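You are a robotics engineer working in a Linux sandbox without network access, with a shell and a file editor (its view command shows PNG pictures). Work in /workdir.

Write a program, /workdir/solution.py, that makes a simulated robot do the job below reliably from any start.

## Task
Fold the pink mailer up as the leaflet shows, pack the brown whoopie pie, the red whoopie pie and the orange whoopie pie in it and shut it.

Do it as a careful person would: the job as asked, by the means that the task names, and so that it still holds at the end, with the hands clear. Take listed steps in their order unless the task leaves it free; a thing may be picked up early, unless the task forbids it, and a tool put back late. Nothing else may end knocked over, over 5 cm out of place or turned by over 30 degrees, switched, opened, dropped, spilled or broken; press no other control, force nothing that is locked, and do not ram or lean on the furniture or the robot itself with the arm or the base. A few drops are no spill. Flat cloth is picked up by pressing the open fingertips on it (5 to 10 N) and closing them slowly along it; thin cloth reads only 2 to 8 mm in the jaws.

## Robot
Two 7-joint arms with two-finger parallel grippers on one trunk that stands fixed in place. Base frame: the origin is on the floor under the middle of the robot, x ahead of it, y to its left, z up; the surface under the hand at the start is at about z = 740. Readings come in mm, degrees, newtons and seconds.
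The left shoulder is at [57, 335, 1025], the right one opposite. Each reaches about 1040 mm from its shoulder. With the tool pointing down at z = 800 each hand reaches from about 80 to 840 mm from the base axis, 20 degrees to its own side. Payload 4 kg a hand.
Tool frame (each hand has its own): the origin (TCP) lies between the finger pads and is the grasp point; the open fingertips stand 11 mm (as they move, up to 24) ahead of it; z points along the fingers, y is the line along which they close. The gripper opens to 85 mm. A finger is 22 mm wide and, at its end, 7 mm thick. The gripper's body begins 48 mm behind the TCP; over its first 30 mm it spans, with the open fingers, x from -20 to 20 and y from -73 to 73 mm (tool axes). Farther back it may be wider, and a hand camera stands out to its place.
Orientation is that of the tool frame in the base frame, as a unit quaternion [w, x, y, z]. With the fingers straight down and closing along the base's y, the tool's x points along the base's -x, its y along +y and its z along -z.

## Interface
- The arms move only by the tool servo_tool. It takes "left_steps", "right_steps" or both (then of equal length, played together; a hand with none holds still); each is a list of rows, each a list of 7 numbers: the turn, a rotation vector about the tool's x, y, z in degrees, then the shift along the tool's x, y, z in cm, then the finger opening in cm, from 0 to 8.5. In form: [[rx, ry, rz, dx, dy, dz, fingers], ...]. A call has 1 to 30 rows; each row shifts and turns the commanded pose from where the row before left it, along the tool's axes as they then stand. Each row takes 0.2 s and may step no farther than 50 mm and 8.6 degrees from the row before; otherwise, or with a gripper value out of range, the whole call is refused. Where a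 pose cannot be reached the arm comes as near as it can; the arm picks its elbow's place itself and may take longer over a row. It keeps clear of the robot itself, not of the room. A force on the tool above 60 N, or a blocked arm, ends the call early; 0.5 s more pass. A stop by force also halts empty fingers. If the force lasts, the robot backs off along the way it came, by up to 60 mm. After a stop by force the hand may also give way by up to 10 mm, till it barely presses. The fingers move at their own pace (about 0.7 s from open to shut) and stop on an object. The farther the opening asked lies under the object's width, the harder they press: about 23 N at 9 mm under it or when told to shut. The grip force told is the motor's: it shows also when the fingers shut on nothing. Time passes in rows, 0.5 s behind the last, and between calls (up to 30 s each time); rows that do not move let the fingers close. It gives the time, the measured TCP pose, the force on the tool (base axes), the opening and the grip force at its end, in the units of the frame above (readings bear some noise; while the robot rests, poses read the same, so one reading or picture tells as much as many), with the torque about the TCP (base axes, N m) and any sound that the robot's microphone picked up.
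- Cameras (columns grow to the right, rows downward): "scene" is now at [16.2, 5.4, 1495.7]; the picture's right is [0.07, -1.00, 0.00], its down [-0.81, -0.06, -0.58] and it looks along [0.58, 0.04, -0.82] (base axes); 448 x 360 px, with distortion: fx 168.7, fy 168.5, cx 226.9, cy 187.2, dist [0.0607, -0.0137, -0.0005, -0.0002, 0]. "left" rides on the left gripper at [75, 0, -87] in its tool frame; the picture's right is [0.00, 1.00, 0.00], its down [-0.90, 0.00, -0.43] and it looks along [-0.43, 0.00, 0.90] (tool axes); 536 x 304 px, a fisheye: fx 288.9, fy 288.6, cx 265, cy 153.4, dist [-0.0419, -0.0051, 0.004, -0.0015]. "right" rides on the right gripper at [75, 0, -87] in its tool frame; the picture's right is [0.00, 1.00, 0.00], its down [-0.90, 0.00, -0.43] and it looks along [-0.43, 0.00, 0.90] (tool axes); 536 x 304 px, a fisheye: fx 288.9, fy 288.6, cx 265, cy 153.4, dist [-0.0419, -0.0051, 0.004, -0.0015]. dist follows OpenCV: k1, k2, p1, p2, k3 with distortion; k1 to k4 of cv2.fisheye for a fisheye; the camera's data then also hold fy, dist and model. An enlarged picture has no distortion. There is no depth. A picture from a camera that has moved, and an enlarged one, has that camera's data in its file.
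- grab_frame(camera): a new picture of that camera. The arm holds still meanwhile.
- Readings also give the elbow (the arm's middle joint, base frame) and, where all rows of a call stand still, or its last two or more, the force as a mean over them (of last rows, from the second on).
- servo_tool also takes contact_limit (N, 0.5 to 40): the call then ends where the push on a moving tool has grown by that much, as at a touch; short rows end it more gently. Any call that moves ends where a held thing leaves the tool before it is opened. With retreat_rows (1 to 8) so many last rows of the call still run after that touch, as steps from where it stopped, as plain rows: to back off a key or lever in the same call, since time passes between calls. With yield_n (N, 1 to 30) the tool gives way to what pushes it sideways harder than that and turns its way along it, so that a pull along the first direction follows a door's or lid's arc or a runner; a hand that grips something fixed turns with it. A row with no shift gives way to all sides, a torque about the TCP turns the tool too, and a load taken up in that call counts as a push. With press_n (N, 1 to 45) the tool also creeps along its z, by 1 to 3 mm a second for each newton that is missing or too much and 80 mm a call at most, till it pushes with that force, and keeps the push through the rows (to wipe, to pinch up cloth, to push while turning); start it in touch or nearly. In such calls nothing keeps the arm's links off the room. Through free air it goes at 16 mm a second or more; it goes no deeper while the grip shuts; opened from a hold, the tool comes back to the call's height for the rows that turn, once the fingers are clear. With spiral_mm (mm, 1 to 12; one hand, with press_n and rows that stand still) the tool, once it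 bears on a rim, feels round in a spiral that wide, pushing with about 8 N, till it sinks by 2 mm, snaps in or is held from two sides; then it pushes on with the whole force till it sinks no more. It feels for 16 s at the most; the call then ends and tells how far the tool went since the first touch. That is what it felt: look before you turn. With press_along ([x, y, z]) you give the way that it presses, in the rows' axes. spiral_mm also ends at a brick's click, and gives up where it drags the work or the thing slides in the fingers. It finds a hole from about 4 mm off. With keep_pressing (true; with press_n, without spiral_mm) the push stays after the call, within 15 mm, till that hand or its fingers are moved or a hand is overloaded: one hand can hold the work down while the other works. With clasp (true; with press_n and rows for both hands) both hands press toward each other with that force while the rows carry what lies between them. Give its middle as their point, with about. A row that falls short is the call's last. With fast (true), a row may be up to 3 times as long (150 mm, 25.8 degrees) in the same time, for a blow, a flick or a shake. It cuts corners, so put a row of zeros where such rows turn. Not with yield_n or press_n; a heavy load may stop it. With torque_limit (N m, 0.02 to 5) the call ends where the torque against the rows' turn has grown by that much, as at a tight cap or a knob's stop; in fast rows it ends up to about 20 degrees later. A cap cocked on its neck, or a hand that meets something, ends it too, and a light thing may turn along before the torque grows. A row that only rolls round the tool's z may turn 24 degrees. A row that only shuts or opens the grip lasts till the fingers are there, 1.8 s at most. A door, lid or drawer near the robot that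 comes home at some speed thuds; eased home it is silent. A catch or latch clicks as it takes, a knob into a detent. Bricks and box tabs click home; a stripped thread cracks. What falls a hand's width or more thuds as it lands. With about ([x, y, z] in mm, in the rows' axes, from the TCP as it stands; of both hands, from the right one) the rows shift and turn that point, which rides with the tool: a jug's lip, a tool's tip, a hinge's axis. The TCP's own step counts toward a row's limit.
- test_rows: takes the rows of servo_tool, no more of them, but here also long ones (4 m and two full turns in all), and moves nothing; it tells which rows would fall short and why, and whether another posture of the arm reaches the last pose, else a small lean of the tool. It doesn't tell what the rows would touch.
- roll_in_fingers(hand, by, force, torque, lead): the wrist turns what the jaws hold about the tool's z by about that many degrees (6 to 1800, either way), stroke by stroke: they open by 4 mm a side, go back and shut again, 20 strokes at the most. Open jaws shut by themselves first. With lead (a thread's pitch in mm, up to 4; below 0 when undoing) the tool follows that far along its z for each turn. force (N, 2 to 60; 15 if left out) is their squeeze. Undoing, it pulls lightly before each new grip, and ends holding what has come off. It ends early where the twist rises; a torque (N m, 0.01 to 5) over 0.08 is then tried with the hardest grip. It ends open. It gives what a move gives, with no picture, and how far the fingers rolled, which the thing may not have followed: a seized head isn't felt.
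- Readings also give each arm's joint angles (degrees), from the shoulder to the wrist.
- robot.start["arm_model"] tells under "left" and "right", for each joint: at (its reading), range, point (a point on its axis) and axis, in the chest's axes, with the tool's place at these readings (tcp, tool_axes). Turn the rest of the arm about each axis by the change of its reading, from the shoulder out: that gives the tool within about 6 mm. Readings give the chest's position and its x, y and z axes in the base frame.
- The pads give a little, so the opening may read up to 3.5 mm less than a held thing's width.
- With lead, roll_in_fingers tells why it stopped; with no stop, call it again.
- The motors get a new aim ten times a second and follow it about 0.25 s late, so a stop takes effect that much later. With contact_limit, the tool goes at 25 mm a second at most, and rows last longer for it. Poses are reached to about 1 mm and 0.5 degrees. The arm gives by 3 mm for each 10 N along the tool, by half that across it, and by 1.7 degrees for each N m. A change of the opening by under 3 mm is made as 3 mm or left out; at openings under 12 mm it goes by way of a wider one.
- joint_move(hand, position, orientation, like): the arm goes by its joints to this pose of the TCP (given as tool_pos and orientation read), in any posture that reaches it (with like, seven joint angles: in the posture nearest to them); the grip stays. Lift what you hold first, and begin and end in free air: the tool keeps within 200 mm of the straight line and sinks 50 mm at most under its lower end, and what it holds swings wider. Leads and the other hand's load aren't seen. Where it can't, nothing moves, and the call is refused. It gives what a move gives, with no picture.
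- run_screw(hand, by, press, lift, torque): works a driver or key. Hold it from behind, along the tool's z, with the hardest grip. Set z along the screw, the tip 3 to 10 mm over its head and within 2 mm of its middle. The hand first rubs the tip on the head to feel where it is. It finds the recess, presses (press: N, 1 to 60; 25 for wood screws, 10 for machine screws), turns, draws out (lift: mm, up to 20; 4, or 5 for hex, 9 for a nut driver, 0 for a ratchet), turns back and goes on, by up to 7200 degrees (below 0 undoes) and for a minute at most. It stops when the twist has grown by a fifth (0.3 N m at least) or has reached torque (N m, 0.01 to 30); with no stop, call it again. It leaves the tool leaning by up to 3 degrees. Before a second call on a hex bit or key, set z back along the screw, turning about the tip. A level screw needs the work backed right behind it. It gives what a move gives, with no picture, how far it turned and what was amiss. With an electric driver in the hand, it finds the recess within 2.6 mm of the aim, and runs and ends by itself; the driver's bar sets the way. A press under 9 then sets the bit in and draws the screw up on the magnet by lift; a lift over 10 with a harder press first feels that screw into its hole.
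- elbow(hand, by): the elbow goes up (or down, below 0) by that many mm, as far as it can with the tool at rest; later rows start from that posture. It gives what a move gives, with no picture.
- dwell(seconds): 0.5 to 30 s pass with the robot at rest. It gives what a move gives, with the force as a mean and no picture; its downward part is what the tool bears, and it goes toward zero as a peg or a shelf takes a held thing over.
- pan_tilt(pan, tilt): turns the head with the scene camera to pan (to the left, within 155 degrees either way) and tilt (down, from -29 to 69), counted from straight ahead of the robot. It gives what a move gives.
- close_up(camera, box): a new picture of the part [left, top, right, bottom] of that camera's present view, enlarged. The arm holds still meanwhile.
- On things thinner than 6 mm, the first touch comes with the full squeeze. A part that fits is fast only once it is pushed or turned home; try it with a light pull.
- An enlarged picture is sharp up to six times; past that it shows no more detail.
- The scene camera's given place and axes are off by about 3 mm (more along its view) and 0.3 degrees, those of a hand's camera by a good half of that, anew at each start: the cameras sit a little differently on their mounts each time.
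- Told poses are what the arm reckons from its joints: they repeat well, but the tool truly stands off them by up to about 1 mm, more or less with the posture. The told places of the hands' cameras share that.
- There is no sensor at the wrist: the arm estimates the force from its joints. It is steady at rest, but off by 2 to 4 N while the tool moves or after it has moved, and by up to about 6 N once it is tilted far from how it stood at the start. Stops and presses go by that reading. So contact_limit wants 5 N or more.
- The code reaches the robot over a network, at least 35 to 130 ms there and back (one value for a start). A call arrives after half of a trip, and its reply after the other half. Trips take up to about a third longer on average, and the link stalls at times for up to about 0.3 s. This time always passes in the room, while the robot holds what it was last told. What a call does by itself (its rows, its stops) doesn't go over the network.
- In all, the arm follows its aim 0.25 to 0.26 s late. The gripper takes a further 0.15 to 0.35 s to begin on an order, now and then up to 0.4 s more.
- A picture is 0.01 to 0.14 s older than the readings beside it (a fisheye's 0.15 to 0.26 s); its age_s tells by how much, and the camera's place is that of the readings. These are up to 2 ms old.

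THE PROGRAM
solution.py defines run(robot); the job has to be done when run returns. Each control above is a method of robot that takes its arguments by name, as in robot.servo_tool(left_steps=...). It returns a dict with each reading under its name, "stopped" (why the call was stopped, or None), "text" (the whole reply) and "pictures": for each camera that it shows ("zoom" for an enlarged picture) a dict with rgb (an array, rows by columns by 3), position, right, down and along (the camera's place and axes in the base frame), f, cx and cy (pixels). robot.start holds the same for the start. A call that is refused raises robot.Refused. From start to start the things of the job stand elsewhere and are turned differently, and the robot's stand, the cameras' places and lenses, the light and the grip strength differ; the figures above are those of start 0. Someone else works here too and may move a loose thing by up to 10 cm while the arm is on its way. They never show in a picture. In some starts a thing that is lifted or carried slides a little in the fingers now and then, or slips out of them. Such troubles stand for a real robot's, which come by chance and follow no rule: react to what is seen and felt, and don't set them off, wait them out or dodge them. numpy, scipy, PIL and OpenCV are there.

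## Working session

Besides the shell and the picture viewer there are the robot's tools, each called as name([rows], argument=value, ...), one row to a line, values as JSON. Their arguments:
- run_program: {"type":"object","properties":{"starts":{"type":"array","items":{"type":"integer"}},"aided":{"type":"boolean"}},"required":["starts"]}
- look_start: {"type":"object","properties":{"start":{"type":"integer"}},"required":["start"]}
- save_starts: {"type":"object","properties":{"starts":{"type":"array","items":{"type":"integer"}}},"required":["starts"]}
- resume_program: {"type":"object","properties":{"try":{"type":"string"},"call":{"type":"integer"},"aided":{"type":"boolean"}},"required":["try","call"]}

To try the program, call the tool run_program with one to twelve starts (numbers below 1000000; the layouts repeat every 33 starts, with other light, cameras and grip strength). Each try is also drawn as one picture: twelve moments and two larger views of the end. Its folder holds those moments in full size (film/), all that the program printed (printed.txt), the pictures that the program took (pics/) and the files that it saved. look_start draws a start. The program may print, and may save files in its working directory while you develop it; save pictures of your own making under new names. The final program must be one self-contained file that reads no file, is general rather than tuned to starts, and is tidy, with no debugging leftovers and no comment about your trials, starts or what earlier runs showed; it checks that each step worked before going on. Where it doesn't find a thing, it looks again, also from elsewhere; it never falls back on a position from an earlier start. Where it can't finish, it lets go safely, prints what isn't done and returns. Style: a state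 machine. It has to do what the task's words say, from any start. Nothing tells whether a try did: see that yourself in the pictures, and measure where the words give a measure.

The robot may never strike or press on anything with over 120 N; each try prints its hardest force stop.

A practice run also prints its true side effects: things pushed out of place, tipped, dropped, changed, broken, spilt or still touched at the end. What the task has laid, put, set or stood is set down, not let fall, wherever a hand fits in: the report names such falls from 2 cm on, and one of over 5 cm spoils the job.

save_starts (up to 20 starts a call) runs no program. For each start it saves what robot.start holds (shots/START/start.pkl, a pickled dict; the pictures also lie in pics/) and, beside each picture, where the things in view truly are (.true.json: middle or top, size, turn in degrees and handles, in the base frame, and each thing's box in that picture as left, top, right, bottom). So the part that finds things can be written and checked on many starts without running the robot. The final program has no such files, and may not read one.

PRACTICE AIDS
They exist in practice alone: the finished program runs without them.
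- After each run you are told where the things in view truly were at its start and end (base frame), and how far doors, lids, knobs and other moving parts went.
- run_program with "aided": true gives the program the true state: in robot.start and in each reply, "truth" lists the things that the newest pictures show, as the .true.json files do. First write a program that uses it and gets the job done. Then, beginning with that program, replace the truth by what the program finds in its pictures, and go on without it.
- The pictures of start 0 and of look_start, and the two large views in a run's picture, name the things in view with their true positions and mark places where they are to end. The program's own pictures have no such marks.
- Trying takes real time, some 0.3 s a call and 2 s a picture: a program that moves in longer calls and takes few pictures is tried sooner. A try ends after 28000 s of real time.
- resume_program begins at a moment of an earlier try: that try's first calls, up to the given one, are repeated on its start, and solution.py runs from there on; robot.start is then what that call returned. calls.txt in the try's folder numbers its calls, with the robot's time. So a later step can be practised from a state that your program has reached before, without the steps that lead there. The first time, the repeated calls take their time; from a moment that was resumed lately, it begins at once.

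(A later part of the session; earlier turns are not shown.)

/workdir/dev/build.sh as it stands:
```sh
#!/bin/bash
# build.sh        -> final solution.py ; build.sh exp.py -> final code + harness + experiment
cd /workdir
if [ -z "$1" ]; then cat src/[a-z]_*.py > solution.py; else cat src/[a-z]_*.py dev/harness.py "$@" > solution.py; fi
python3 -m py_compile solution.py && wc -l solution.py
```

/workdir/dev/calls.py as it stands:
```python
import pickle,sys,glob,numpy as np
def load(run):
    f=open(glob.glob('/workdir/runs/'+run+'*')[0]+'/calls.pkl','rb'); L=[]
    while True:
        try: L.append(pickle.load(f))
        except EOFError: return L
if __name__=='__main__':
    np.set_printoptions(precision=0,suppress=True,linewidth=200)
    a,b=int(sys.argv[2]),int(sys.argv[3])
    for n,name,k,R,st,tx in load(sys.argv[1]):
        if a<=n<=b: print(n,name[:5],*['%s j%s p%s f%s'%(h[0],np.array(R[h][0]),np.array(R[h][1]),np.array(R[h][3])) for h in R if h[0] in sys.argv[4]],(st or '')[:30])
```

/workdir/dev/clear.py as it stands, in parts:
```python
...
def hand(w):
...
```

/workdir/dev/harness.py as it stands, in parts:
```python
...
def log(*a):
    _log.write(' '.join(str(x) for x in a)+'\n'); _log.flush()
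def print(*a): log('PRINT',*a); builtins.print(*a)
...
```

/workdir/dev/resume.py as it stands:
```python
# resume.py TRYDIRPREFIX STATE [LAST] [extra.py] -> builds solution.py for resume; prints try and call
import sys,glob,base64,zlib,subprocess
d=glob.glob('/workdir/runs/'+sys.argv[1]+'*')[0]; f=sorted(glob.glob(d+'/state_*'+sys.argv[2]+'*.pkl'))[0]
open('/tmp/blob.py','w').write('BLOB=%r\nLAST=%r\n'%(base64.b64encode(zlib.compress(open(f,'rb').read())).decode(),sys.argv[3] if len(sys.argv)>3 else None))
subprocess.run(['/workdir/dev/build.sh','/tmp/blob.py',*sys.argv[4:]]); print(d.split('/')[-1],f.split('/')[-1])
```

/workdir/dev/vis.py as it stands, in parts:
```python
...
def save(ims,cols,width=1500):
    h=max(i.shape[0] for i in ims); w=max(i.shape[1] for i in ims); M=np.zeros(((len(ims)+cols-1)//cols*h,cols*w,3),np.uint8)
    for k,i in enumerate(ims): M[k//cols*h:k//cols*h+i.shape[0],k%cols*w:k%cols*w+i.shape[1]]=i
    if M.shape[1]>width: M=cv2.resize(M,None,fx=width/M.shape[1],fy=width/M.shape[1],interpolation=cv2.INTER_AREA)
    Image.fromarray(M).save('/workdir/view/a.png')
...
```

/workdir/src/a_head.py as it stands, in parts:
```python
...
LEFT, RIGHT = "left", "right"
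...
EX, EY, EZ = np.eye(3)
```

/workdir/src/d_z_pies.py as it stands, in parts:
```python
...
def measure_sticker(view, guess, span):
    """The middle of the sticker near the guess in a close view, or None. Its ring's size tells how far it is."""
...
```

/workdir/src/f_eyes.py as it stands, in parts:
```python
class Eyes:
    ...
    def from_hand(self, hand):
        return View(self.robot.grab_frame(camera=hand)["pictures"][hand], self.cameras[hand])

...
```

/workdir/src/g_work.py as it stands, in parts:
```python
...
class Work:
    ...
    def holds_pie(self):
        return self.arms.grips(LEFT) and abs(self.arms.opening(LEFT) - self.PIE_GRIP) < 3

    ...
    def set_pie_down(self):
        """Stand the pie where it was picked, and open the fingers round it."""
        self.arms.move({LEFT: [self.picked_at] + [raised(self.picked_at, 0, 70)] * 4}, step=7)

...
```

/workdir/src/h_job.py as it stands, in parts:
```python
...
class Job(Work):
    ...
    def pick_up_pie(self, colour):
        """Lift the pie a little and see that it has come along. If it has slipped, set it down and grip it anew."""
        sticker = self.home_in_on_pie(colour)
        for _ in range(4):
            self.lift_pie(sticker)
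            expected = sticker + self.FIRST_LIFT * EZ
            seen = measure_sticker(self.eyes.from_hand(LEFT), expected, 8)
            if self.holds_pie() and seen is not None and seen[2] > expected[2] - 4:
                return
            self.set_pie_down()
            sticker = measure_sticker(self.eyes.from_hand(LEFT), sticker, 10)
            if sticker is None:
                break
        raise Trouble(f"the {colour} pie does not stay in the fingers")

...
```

```bash
cd /workdir && ls runs | tail -15 && cat runs/078*/log.txt | cut -c1-200 && cat dev/t_slip.py
```

```text
073_start85
073_start86
073_start88
073_start89
074_start90
074_start92
074_start93
074_start95
074_start96
074_start97
074_start98
075_start90
076_start90
077_start90
078_start90
316 t547 == pack the red pie
   322 home_in_on_pie red [579.9 203.9 785.4] err [-1.1  0.9 -0.1]
   call 323 servo_tool ['stopped in row 6 (left hand): the held thing left the tool; the commanded pose is now the measured one']
   call 324 servo_tool ['stopped in row 2 (left hand): the held thing left the tool; the commanded pose is now the measured one']
   324 t557 lift_pie []  w 49.0 grip 5.2
     seen None
   call 328 servo_tool ['stopped in row 6 (left hand): the held thing left the tool; the commanded pose is now the measured one']
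   329 t563 lift_pie []  w 56.8 grip 0.1
     seen None
   call 333 servo_tool ['stopped in row 6 (left hand): the held thing left the tool; the commanded pose is now the measured one']
   call 334 servo_tool ['stopped in row 3 (left hand): the held thing left the tool; the commanded pose is now the measured one']
   334 t569 lift_pie []  w 53.7 grip 1.9
     seen None
   call 338 servo_tool ['stopped in row 6 (left hand): the held thing left the tool; the commanded pose is now the measured one']
   call 339 servo_tool ['stopped in row 3 (left hand): the held thing left the tool; the commanded pose is now the measured one']
   339 t575 lift_pie []  w 48.3 grip 7.3
     seen None
PRINT Could not pack the red pie: the red pie does not stay in the fingers
   350 t590 withdraw []  
350 t590 == pack the red pie
   353 t590 look 509 -179 -92.4 mv 1 err 1.2 -0.0 -0.1 Rt 83/93
   355 packed_pies [array([-55.8,  18.7])] truth [array([-56.8,  17.4])]
   364 home_in_on_pie red [583.3 201.1 785.3] err [-0.7  0.1 -0.2]
   366 t612 lift_pie []  w 47.6 grip 3.0
     seen [ 5.5 -0.2 -4. ]
   373 packed_pies [array([28.1, 21.2]), array([-56.8,  18.6])] truth [array([-56.8,  17.4]), array([28.1, 21. ])]
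   379 t631 look 510 -179 -92.3 mv 1 err 2.3 -0.3 0.0 Lt 84/90 Rt 83/93
379 t631 == pack the orange pie
   385 home_in_on_pie orange [503.9 170.  785.4] err [-0.1  1.  -0.1]
   387 t640 lift_pie []  w 45.6 grip 3.8
     seen [11.8  0.2 -9.4]
   392 t645 lift_pie []  w 45.6 grip 4.3
     seen [10.4  0.2 -7.7]
   397 t650 lift_pie []  w 47.3 grip 2.6
     seen [ 6.3  0.2 -4.7]
   call 401 servo_tool ['stopped in row 6 (left hand): the held thing left the tool; the commanded pose is now the measured one']
   call 402 servo_tool ['stopped in row 3 (left hand): the held thing left the tool; the commanded pose is now the measured one']
   402 t655 lift_pie []  w 56.4 grip 0.1
     seen None
PRINT Could not pack the orange pie: the orange pie does not stay in the fingers
   413 t671 withdraw []  
413 t671 == pack the orange pie
   416 t671 look 509 -179 -92.4 mv 1 err 1.4 -0.1 -0.1 Rt 83/93
   418 packed_pies [array([56.2, 19.4]), array([-56.9,  19.6])] truth [array([-56.9,  17.3]), array([57.1, 19.1])]
   427 home_in_on_pie orange [505.8 171.7 785. ] err [-1.2  0.7 -0.5]
   429 t694 lift_pie []  w 45.6 grip 4.1
     seen [ 9.7 -0.2 -7.5]
   434 t699 lift_pie []  w 47.6 grip 2.1
     seen [ 6.1 -0.2 -4.3]
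   439 t704 lift_pie []  w 47.6 grip 2.1
     seen [ 5.5 -0.4 -3.5]
   446 packed_pies [array([56.2, 19.4]), array([-56.8,  18.6]), array([ 0.3, -7. ])] truth [array([-56.9,  17.3]), array([57.1, 19.1]), array([ 1.2, -8.3])]
   449 t715 look 510 -179 -92.3 mv 1 err 1.8 -0.2 0.0 Lt 84/90 Rt 83/93
import sys,glob,re
sys.path.insert(0,'dev')
from calls import load
import numpy as np
np.set_printoptions(precision=0,suppress=True,linewidth=200)
for run in sorted(sum([glob.glob('runs/%s*'%p) for p in sys.argv[1:]],[])):
    C={c[0]:c for c in load(run[5:])}
    for l in open(run+'/log.txt'):
        if 'home_in_on_pie' in l:
            n=int(l.split()[0])
            s=[]
            for k in range(n+1,n+5):
                c=C[k]; g=re.search(r'left_grip_force: ([\d.]+)',c[5])
                s.append('z%.0f w%.1f g%s%s'%(c[3]['left'][1][2],c[3]['left'][4],g and g.group(1),' S' if c[4] else ''))
            print(run[5:],l.split()[2][:3],n,re.search(r'\[(.*?)\]',l).group(1),'|',' | '.join(s))
```

```bash
cd /workdir && ls runs/078_start90/pics | head -80 | tr '\n' ' ' && grep -n "grab_frame" runs/078_start90/calls.txt | tail -50 | cut -c1-100 | head -60
```

```text
362_right.json 362_right.png 364_left.json 364_left.png 366_left.json 366_left.png 368_left.json 368_left.png 371_left.json 371_left.png 373_left.json 373_left.png 376_left.json 376_left.png 378_left.json 378_left.png 381_left.json 381_left.png 383_left.json 383_left.png 386_left.json 386_left.png 389_left.json 389_left.png 398_zoom.json 398_zoom.png 399_left.json 399_left.png 400_right.json 400_right.png 402_left.json 402_left.png 405_zoom.json 405_zoom.png 407_left.json 407_left.png 410_left.json 410_left.png 412_left.json 412_left.png 415_left.json 415_left.png 421_left.json 421_left.png 425_zoom.json 425_zoom.png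 426_left.json 426_left.png 427_right.json 427_right.png 429_left.json 429_left.png 431_left.json 431_left.png 433_left.json 433_left.png 437_left.json 437_left.png 439_left.json 439_left.png 442_left.json 442_left.png 444_left.json 444_left.png 447_left.json 447_left.png 449_left.json 449_left.png 452_left.json 452_left.png 454_left.json 454_left.png 463_zoom.json 463_zoom.png 464_left.json 464_left.png 465_right.json 465_right.png 468_left.json 468_left.png 302:302 525.5 s grab_frame
310:310 541.0 s grab_frame
315:315 547.1 s grab_frame
316:316 547.1 s grab_frame
318:318 550.0 s grab_frame
320:320 551.8 s grab_frame
322:322 553.4 s grab_frame
325:325 557.1 s grab_frame
327:327 559.0 s grab_frame
330:330 563.1 s grab_frame
332:332 565.0 s grab_frame
335:335 569.1 s grab_frame
337:337 571.0 s grab_frame
340:340 574.8 s grab_frame
342:342 576.7 s grab_frame
352:352 590.5 s grab_frame
353:353 590.5 s grab_frame
355:355 597.0 s grab_frame
360:360 606.3 s grab_frame
362:362 608.1 s grab_frame
364:364 609.7 s grab_frame
367:367 612.5 s grab_frame
373:373 624.9 s grab_frame
378:378 630.8 s grab_frame
379:379 630.8 s grab_frame
381:381 633.6 s grab_frame
383:383 635.6 s grab_frame
385:385 637.3 s grab_frame
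388:388 640.1 s grab_frame
390:390 642.0 s grab_frame
393:393 644.9 s grab_frame
395:395 646.8 s grab_frame
398:398 649.7 s grab_frame
400:400 651.6 s grab_frame
403:403 655.4 s grab_frame
405:405 657.3 s grab_frame
415:415 671.2 s grab_frame
416:416 671.3 s grab_frame
418:418 678.6 s grab_frame
423:423 687.4 s grab_frame
425:425 689.2 s grab_frame
427:427 690.7 s grab_frame
430:430 694.3 s grab_frame
432:432 696.2 s grab_frame
435:435 699.1 s grab_frame
437:437 701.0 s grab_frame
440:440 703.9 s grab_frame
446:446 714.8 s grab_frame
448:448 715.0 s grab_frame
449:449 715.1 s grab_frame
```

```bash
cd /workdir && python3 -c "
from PIL import Image
ims=[Image.open('runs/078_start90/pics/%s_left.png'%n) for n in (399,402,407,410,412,415)] if 0 else None
import glob
names=sorted(glob.glob('runs/078_start90/pics/*_left.png'))
print([n.split('/')[-1][:3] for n in names])
sel=[n for n in names if n.split('/')[-1][:3] in ('442','444','447','449','452','454')]
W,H=536,304
o=Image.new('RGB',(W*2,H*3))
for i,n in enumerate(sel): o.paste(Image.open(n),((i%2)*W,(i//2)*H))
o.save('view/a.png')
"
```

```text
['364', '366', '368', '371', '373', '376', '378', '381', '383', '386', '389', '399', '402', '407', '410', '412', '415', '421', '426', '429', '431', '433', '437', '439', '442', '444', '447', '449', '452', '454', '464', '468', '473', '475', '477', '480', '482', '485', '487', '490', '497', '499']
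```

View /workdir/view/a.png

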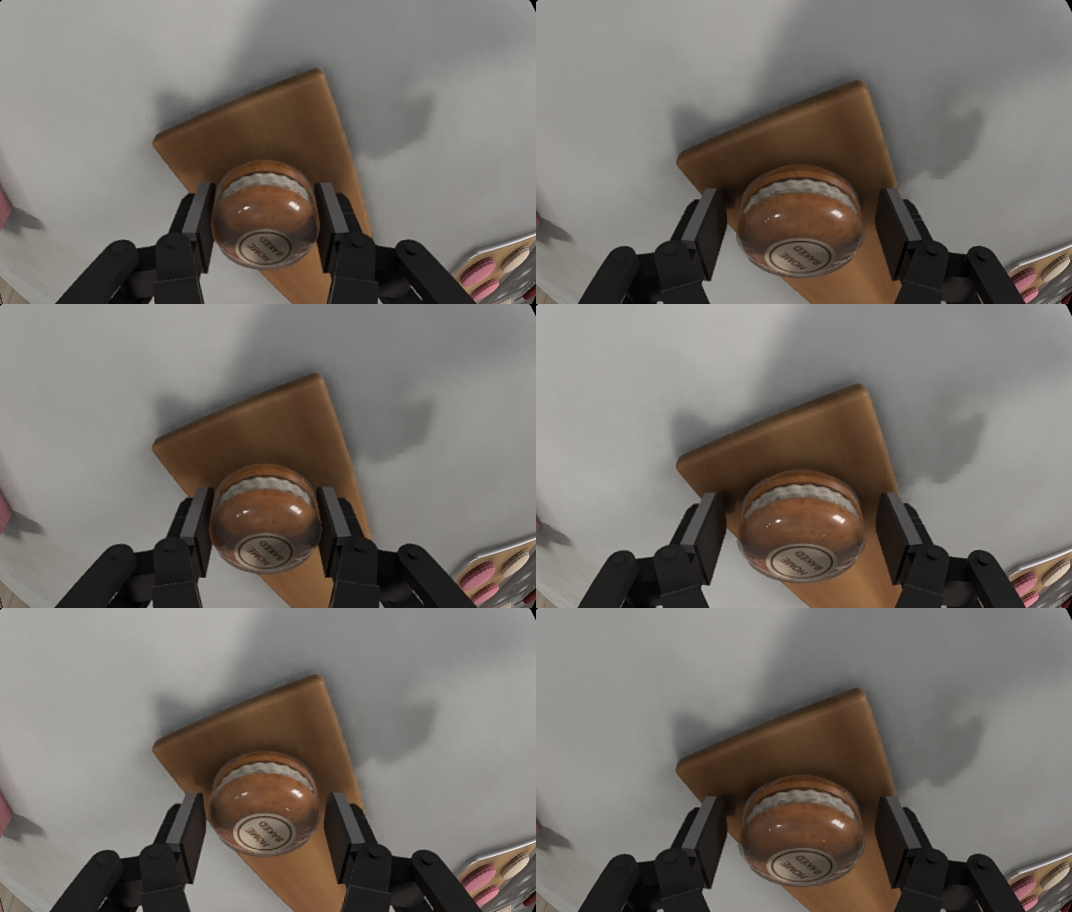

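```bash
cd /workdir && cat dev/ed.py && python3 - <<'E'
import sys; sys.path.insert(0,'dev')
p='src/d_z_pies.py'; s=open(p).read()
s=s.rstrip('\n')+'''


def is_left_behind(view, sticker, lift):
    """Whether a sticker is seen to have risen much less than the hand. A squeezed pie's ring does not tell
    how far it is, so this goes by the line of sight."""
    seen = measure_sticker(view, sticker + lift / 2 * EZ, lift)
    if seen is None:
        return False
    now, before = seen - view.eye, sticker - view.eye
    return now[2] * np.hypot(*before[:2]) / np.hypot(*now[:2]) - before[2] < lift - 5
'''
open(p,'w').write(s)
p='src/h_job.py'; s=open(p).read()
old=s[s.index("            expected = sticker + self.FIRST_LIFT"):s.index("                return\n            self.set_pie_down()")]
s=s.replace(old,"            if self.holds_pie() and not is_left_behind(self.eyes.from_hand(LEFT), sticker, self.FIRST_LIFT):\n")
open(p,'w').write(s)
E
cat > dev/x5.py <<'E'
_lb=is_left_behind
def is_left_behind(view,sticker,lift):
    seen=measure_sticker(view,sticker+lift/2*EZ,lift)
    if seen is None: log('     rise None')
    else:
        now,before=seen-view.eye,sticker-view.eye
        log('     rise %.1f'%(now[2]*np.hypot(*before[:2])/np.hypot(*now[:2])-before[2]))
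    return _lb(view,sticker,lift)
E
python3 dev/resume.py 074_start90 pack_the_red "pack the orange" dev/x5.py
```

```text
def sub(f,a,b):
    f='/workdir/'+f; s=open(f).read(); assert s.count(a)==1,(f,a[:80],s.count(a)); open(f,'w').write(s.replace(a,b))
def between(f,a,b,new):
    f='/workdir/'+f; s=open(f).read(); i=s.index(a); j=s.index(b,i) if b else len(s); open(f,'w').write(s[:i]+new+s[j:])
1977 solution.py
074_start90 state_316_pack_the_red_pie.pkl
```

resume_program(try="074_start90", call=316, aided=true)

```text
start 90: the program ran to its end; ended at 612 s after 49 calls; force stops 0; side effects: none; picture: runs/079_start90/film.png
truly, at the start (base frame, mm): pink mailer middle [544.0, -195.0, 741.0], turned -117.0 degrees; brown whoopie pie middle [658.0, 238.0, 766.0], turned -170.0 degrees; pink mailer inside top [547.0, -197.0, 743.0], turned -117.0 degrees; red whoopie pie middle [581.0, 203.0, 766.0], turned -156.0 degrees; orange whoopie pie middle [504.0, 169.0, 766.0], turned -142.0 degrees; pink mailer front wall middle [472.0, -159.0, 741.0], turned to 0.0 degrees (shut 90.0, open 0.0); pink mailer right outer wall middle [484.0, -313.0, 741.0], turned to -0.0 degrees (shut 90.0, open 0.0); pink mailer right front ear middle [418.0, -269.0, 741.0], turned to -0.0 degrees (shut 90.0, open 0.0); pink mailer right wall top middle [469.0, -342.0, 741.0], turned to -0.0 degrees (shut 90.0, open 0.0); serving board middle [581.0, 203.0, 745.0], turned -156.0 degrees; pink mailer back wall middle [616.0, -232.0, 741.0], turned to -0.0 degrees (shut 90.0, open 0.0); pink mailer right back ear middle [559.0, -340.0, 741.0], turned to 0.0 degrees (shut 90.0, open 0.0); pink mailer right inner wall middle [455.0, -370.0, 741.0], turned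 to -0.0 degrees (shut 90.0, open 0.0); pink mailer left front ear middle [529.0, -50.0, 741.0], turned to -0.0 degrees (shut 90.0, open 0.0); pink mailer left outer wall middle [604.0, -77.0, 741.0], turned to -0.0 degrees (shut 90.0, open 0.0); pink mailer right lid wing middle [635.0, -369.0, 741.0], turned to 0.0 degrees (shut 90.0, open 0.0)
truly, at the end (base frame, mm): pink mailer middle [508.0, -179.0, 741.0], turned -92.0 degrees; brown whoopie pie middle [529.0, -123.0, 759.0], turned -171.0 degrees; pink mailer inside top [512.0, -179.0, 743.0], turned -92.0 degrees; red whoopie pie middle [528.0, -239.0, 759.0], turned -150.0 degrees; orange whoopie pie middle [504.0, -180.0, 759.0], turned -146.0 degrees; pink mailer lid middle [579.0, -181.0, 846.0], turned to -21.1 degrees (shut 90.0, open 0.0); pink mailer front wall middle [456.0, -177.0, 770.0], turned to 89.3 degrees (shut 90.0, open 0.0); pink mailer back wall middle [560.0, -181.0, 771.0], turned to 89.2 degrees (shut 90.0, open 0.0); pink mailer right wall top middle [504.0, -279.0, 799.0], turned to 93.0 degrees (shut 90.0, open 0.0); pink mailer left wall top middle [512.0, -79.0, 800.0], turned to 89.5 degrees (shut 90.0, open 0.0); pink mailer tuck flap middle [606.0, -182.0, 916.0], turned to 0.9 degrees (shut 90.0, open 0.0); pink mailer right inner wall middle [504.0, -275.0, 771.0], turned to 86.2 degrees (shut 90.0, open 0.0); pink mailer left inner wall middle [511.0, -82.0, 771.0], turned to 89.8 degrees (shut 90.0, open 0.0); pink mailer right outer wall middle [504.0, -282.0, 771.0], turned to 89.5 degrees (shut 90.0, open 0.0); pink mailer left front ear middle [482.0, -78.0, 769.0], turned to 89.4 degrees (shut 90.0, open 0.0); pink mailer left outer wall middle [512.0, -75.0, 771.0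], turned to 89.5 degrees (shut 90.0, open 0.0)
truly, parts that move: pink mailer front wall turns from 90 (shut) to 0 (open) degrees: 0 at the start, 0 to 89.3 on the way, 89.3 at the end; pink mailer right outer wall turns from 90 (shut) to 0 (open) degrees: -0 at the start, -0 to 89.5 on the way, 89.5 at the end; pink mailer right front ear turns from 90 (shut) to 0 (open) degrees: -0 at the start, -0 to -0 on the way, -0 at the end; pink mailer right wall top turns from 90 (shut) to 0 (open) degrees: -0 at the start, -0 to 93 on the way, 93 at the end; pink mailer back wall turns from 90 (shut) to 0 (open) degrees: -0 at the start, -0 to 89.2 on the way, 89.2 at the end; pink mailer right back ear turns from 90 (shut) to 0 (open) degrees: 0 at the start, 0 to 0 on the way, 0 at the end; pink mailer right inner wall turns from 90 (shut) to 0 (open) degrees: -0 at the start, -0 to 86.2 on the way, 86.2 at the end; pink mailer left front ear turns from 90 (shut) to 0 (open) degrees: -0 at the start, -0 to 89.4 on the way, 89.4 at the end
```

```bash
cd /workdir && cat runs/079*/log.txt | cut -c1-160
```

```text
316 t547 == pack the red pie
   322 home_in_on_pie red [580.1 204.3 785. ] err [-0.9  1.3 -0.5]
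   call 323 servo_tool ['stopped in row 6 (left hand): the held thing left the tool; the commanded pose is now the measured one']
   324 t558 lift_pie []  w 47.3 grip 6.3
     rise 0.1
   call 328 servo_tool ['stopped in row 6 (left hand): the held thing left the tool; the commanded pose is now the measured one']
   329 t564 lift_pie []  w 42.8 grip 10.0
   call 330 servo_tool ['stopped in row 2 (left hand): the held thing left the tool; the commanded pose is now the measured one']
   334 t570 lift_pie []  w 47.3 grip 2.5
     rise 10.5
   341 packed_pies [array([28.2, 20.2]), array([-56.8,  18.7])] truth [array([-56.9,  16.9]), array([28. , 20.4])]
   347 t588 look 510 -179 -92.4 mv 0 err 1.6 -0.1 -0.1 Lt 84/90 Rt 83/93
347 t588 == pack the orange pie
   353 home_in_on_pie orange [502.7 169.6 785.6] err [-1.3  0.6  0.1]
   355 t599 lift_pie []  w 47.3 grip 2.9
     rise 10.1
   362 packed_pies [array([58.2, 20.4]), array([-0.8, -5. ]), array([-56.9,  19.7])] truth [array([-56.9,  17.1]), array([59. , 20.9]), array([ 1.1, -5.5])]
   365 t611 look 510 -179 -92.3 mv 1 err 1.9 -0.2 0.0 Lt 84/90 Rt 83/93
```

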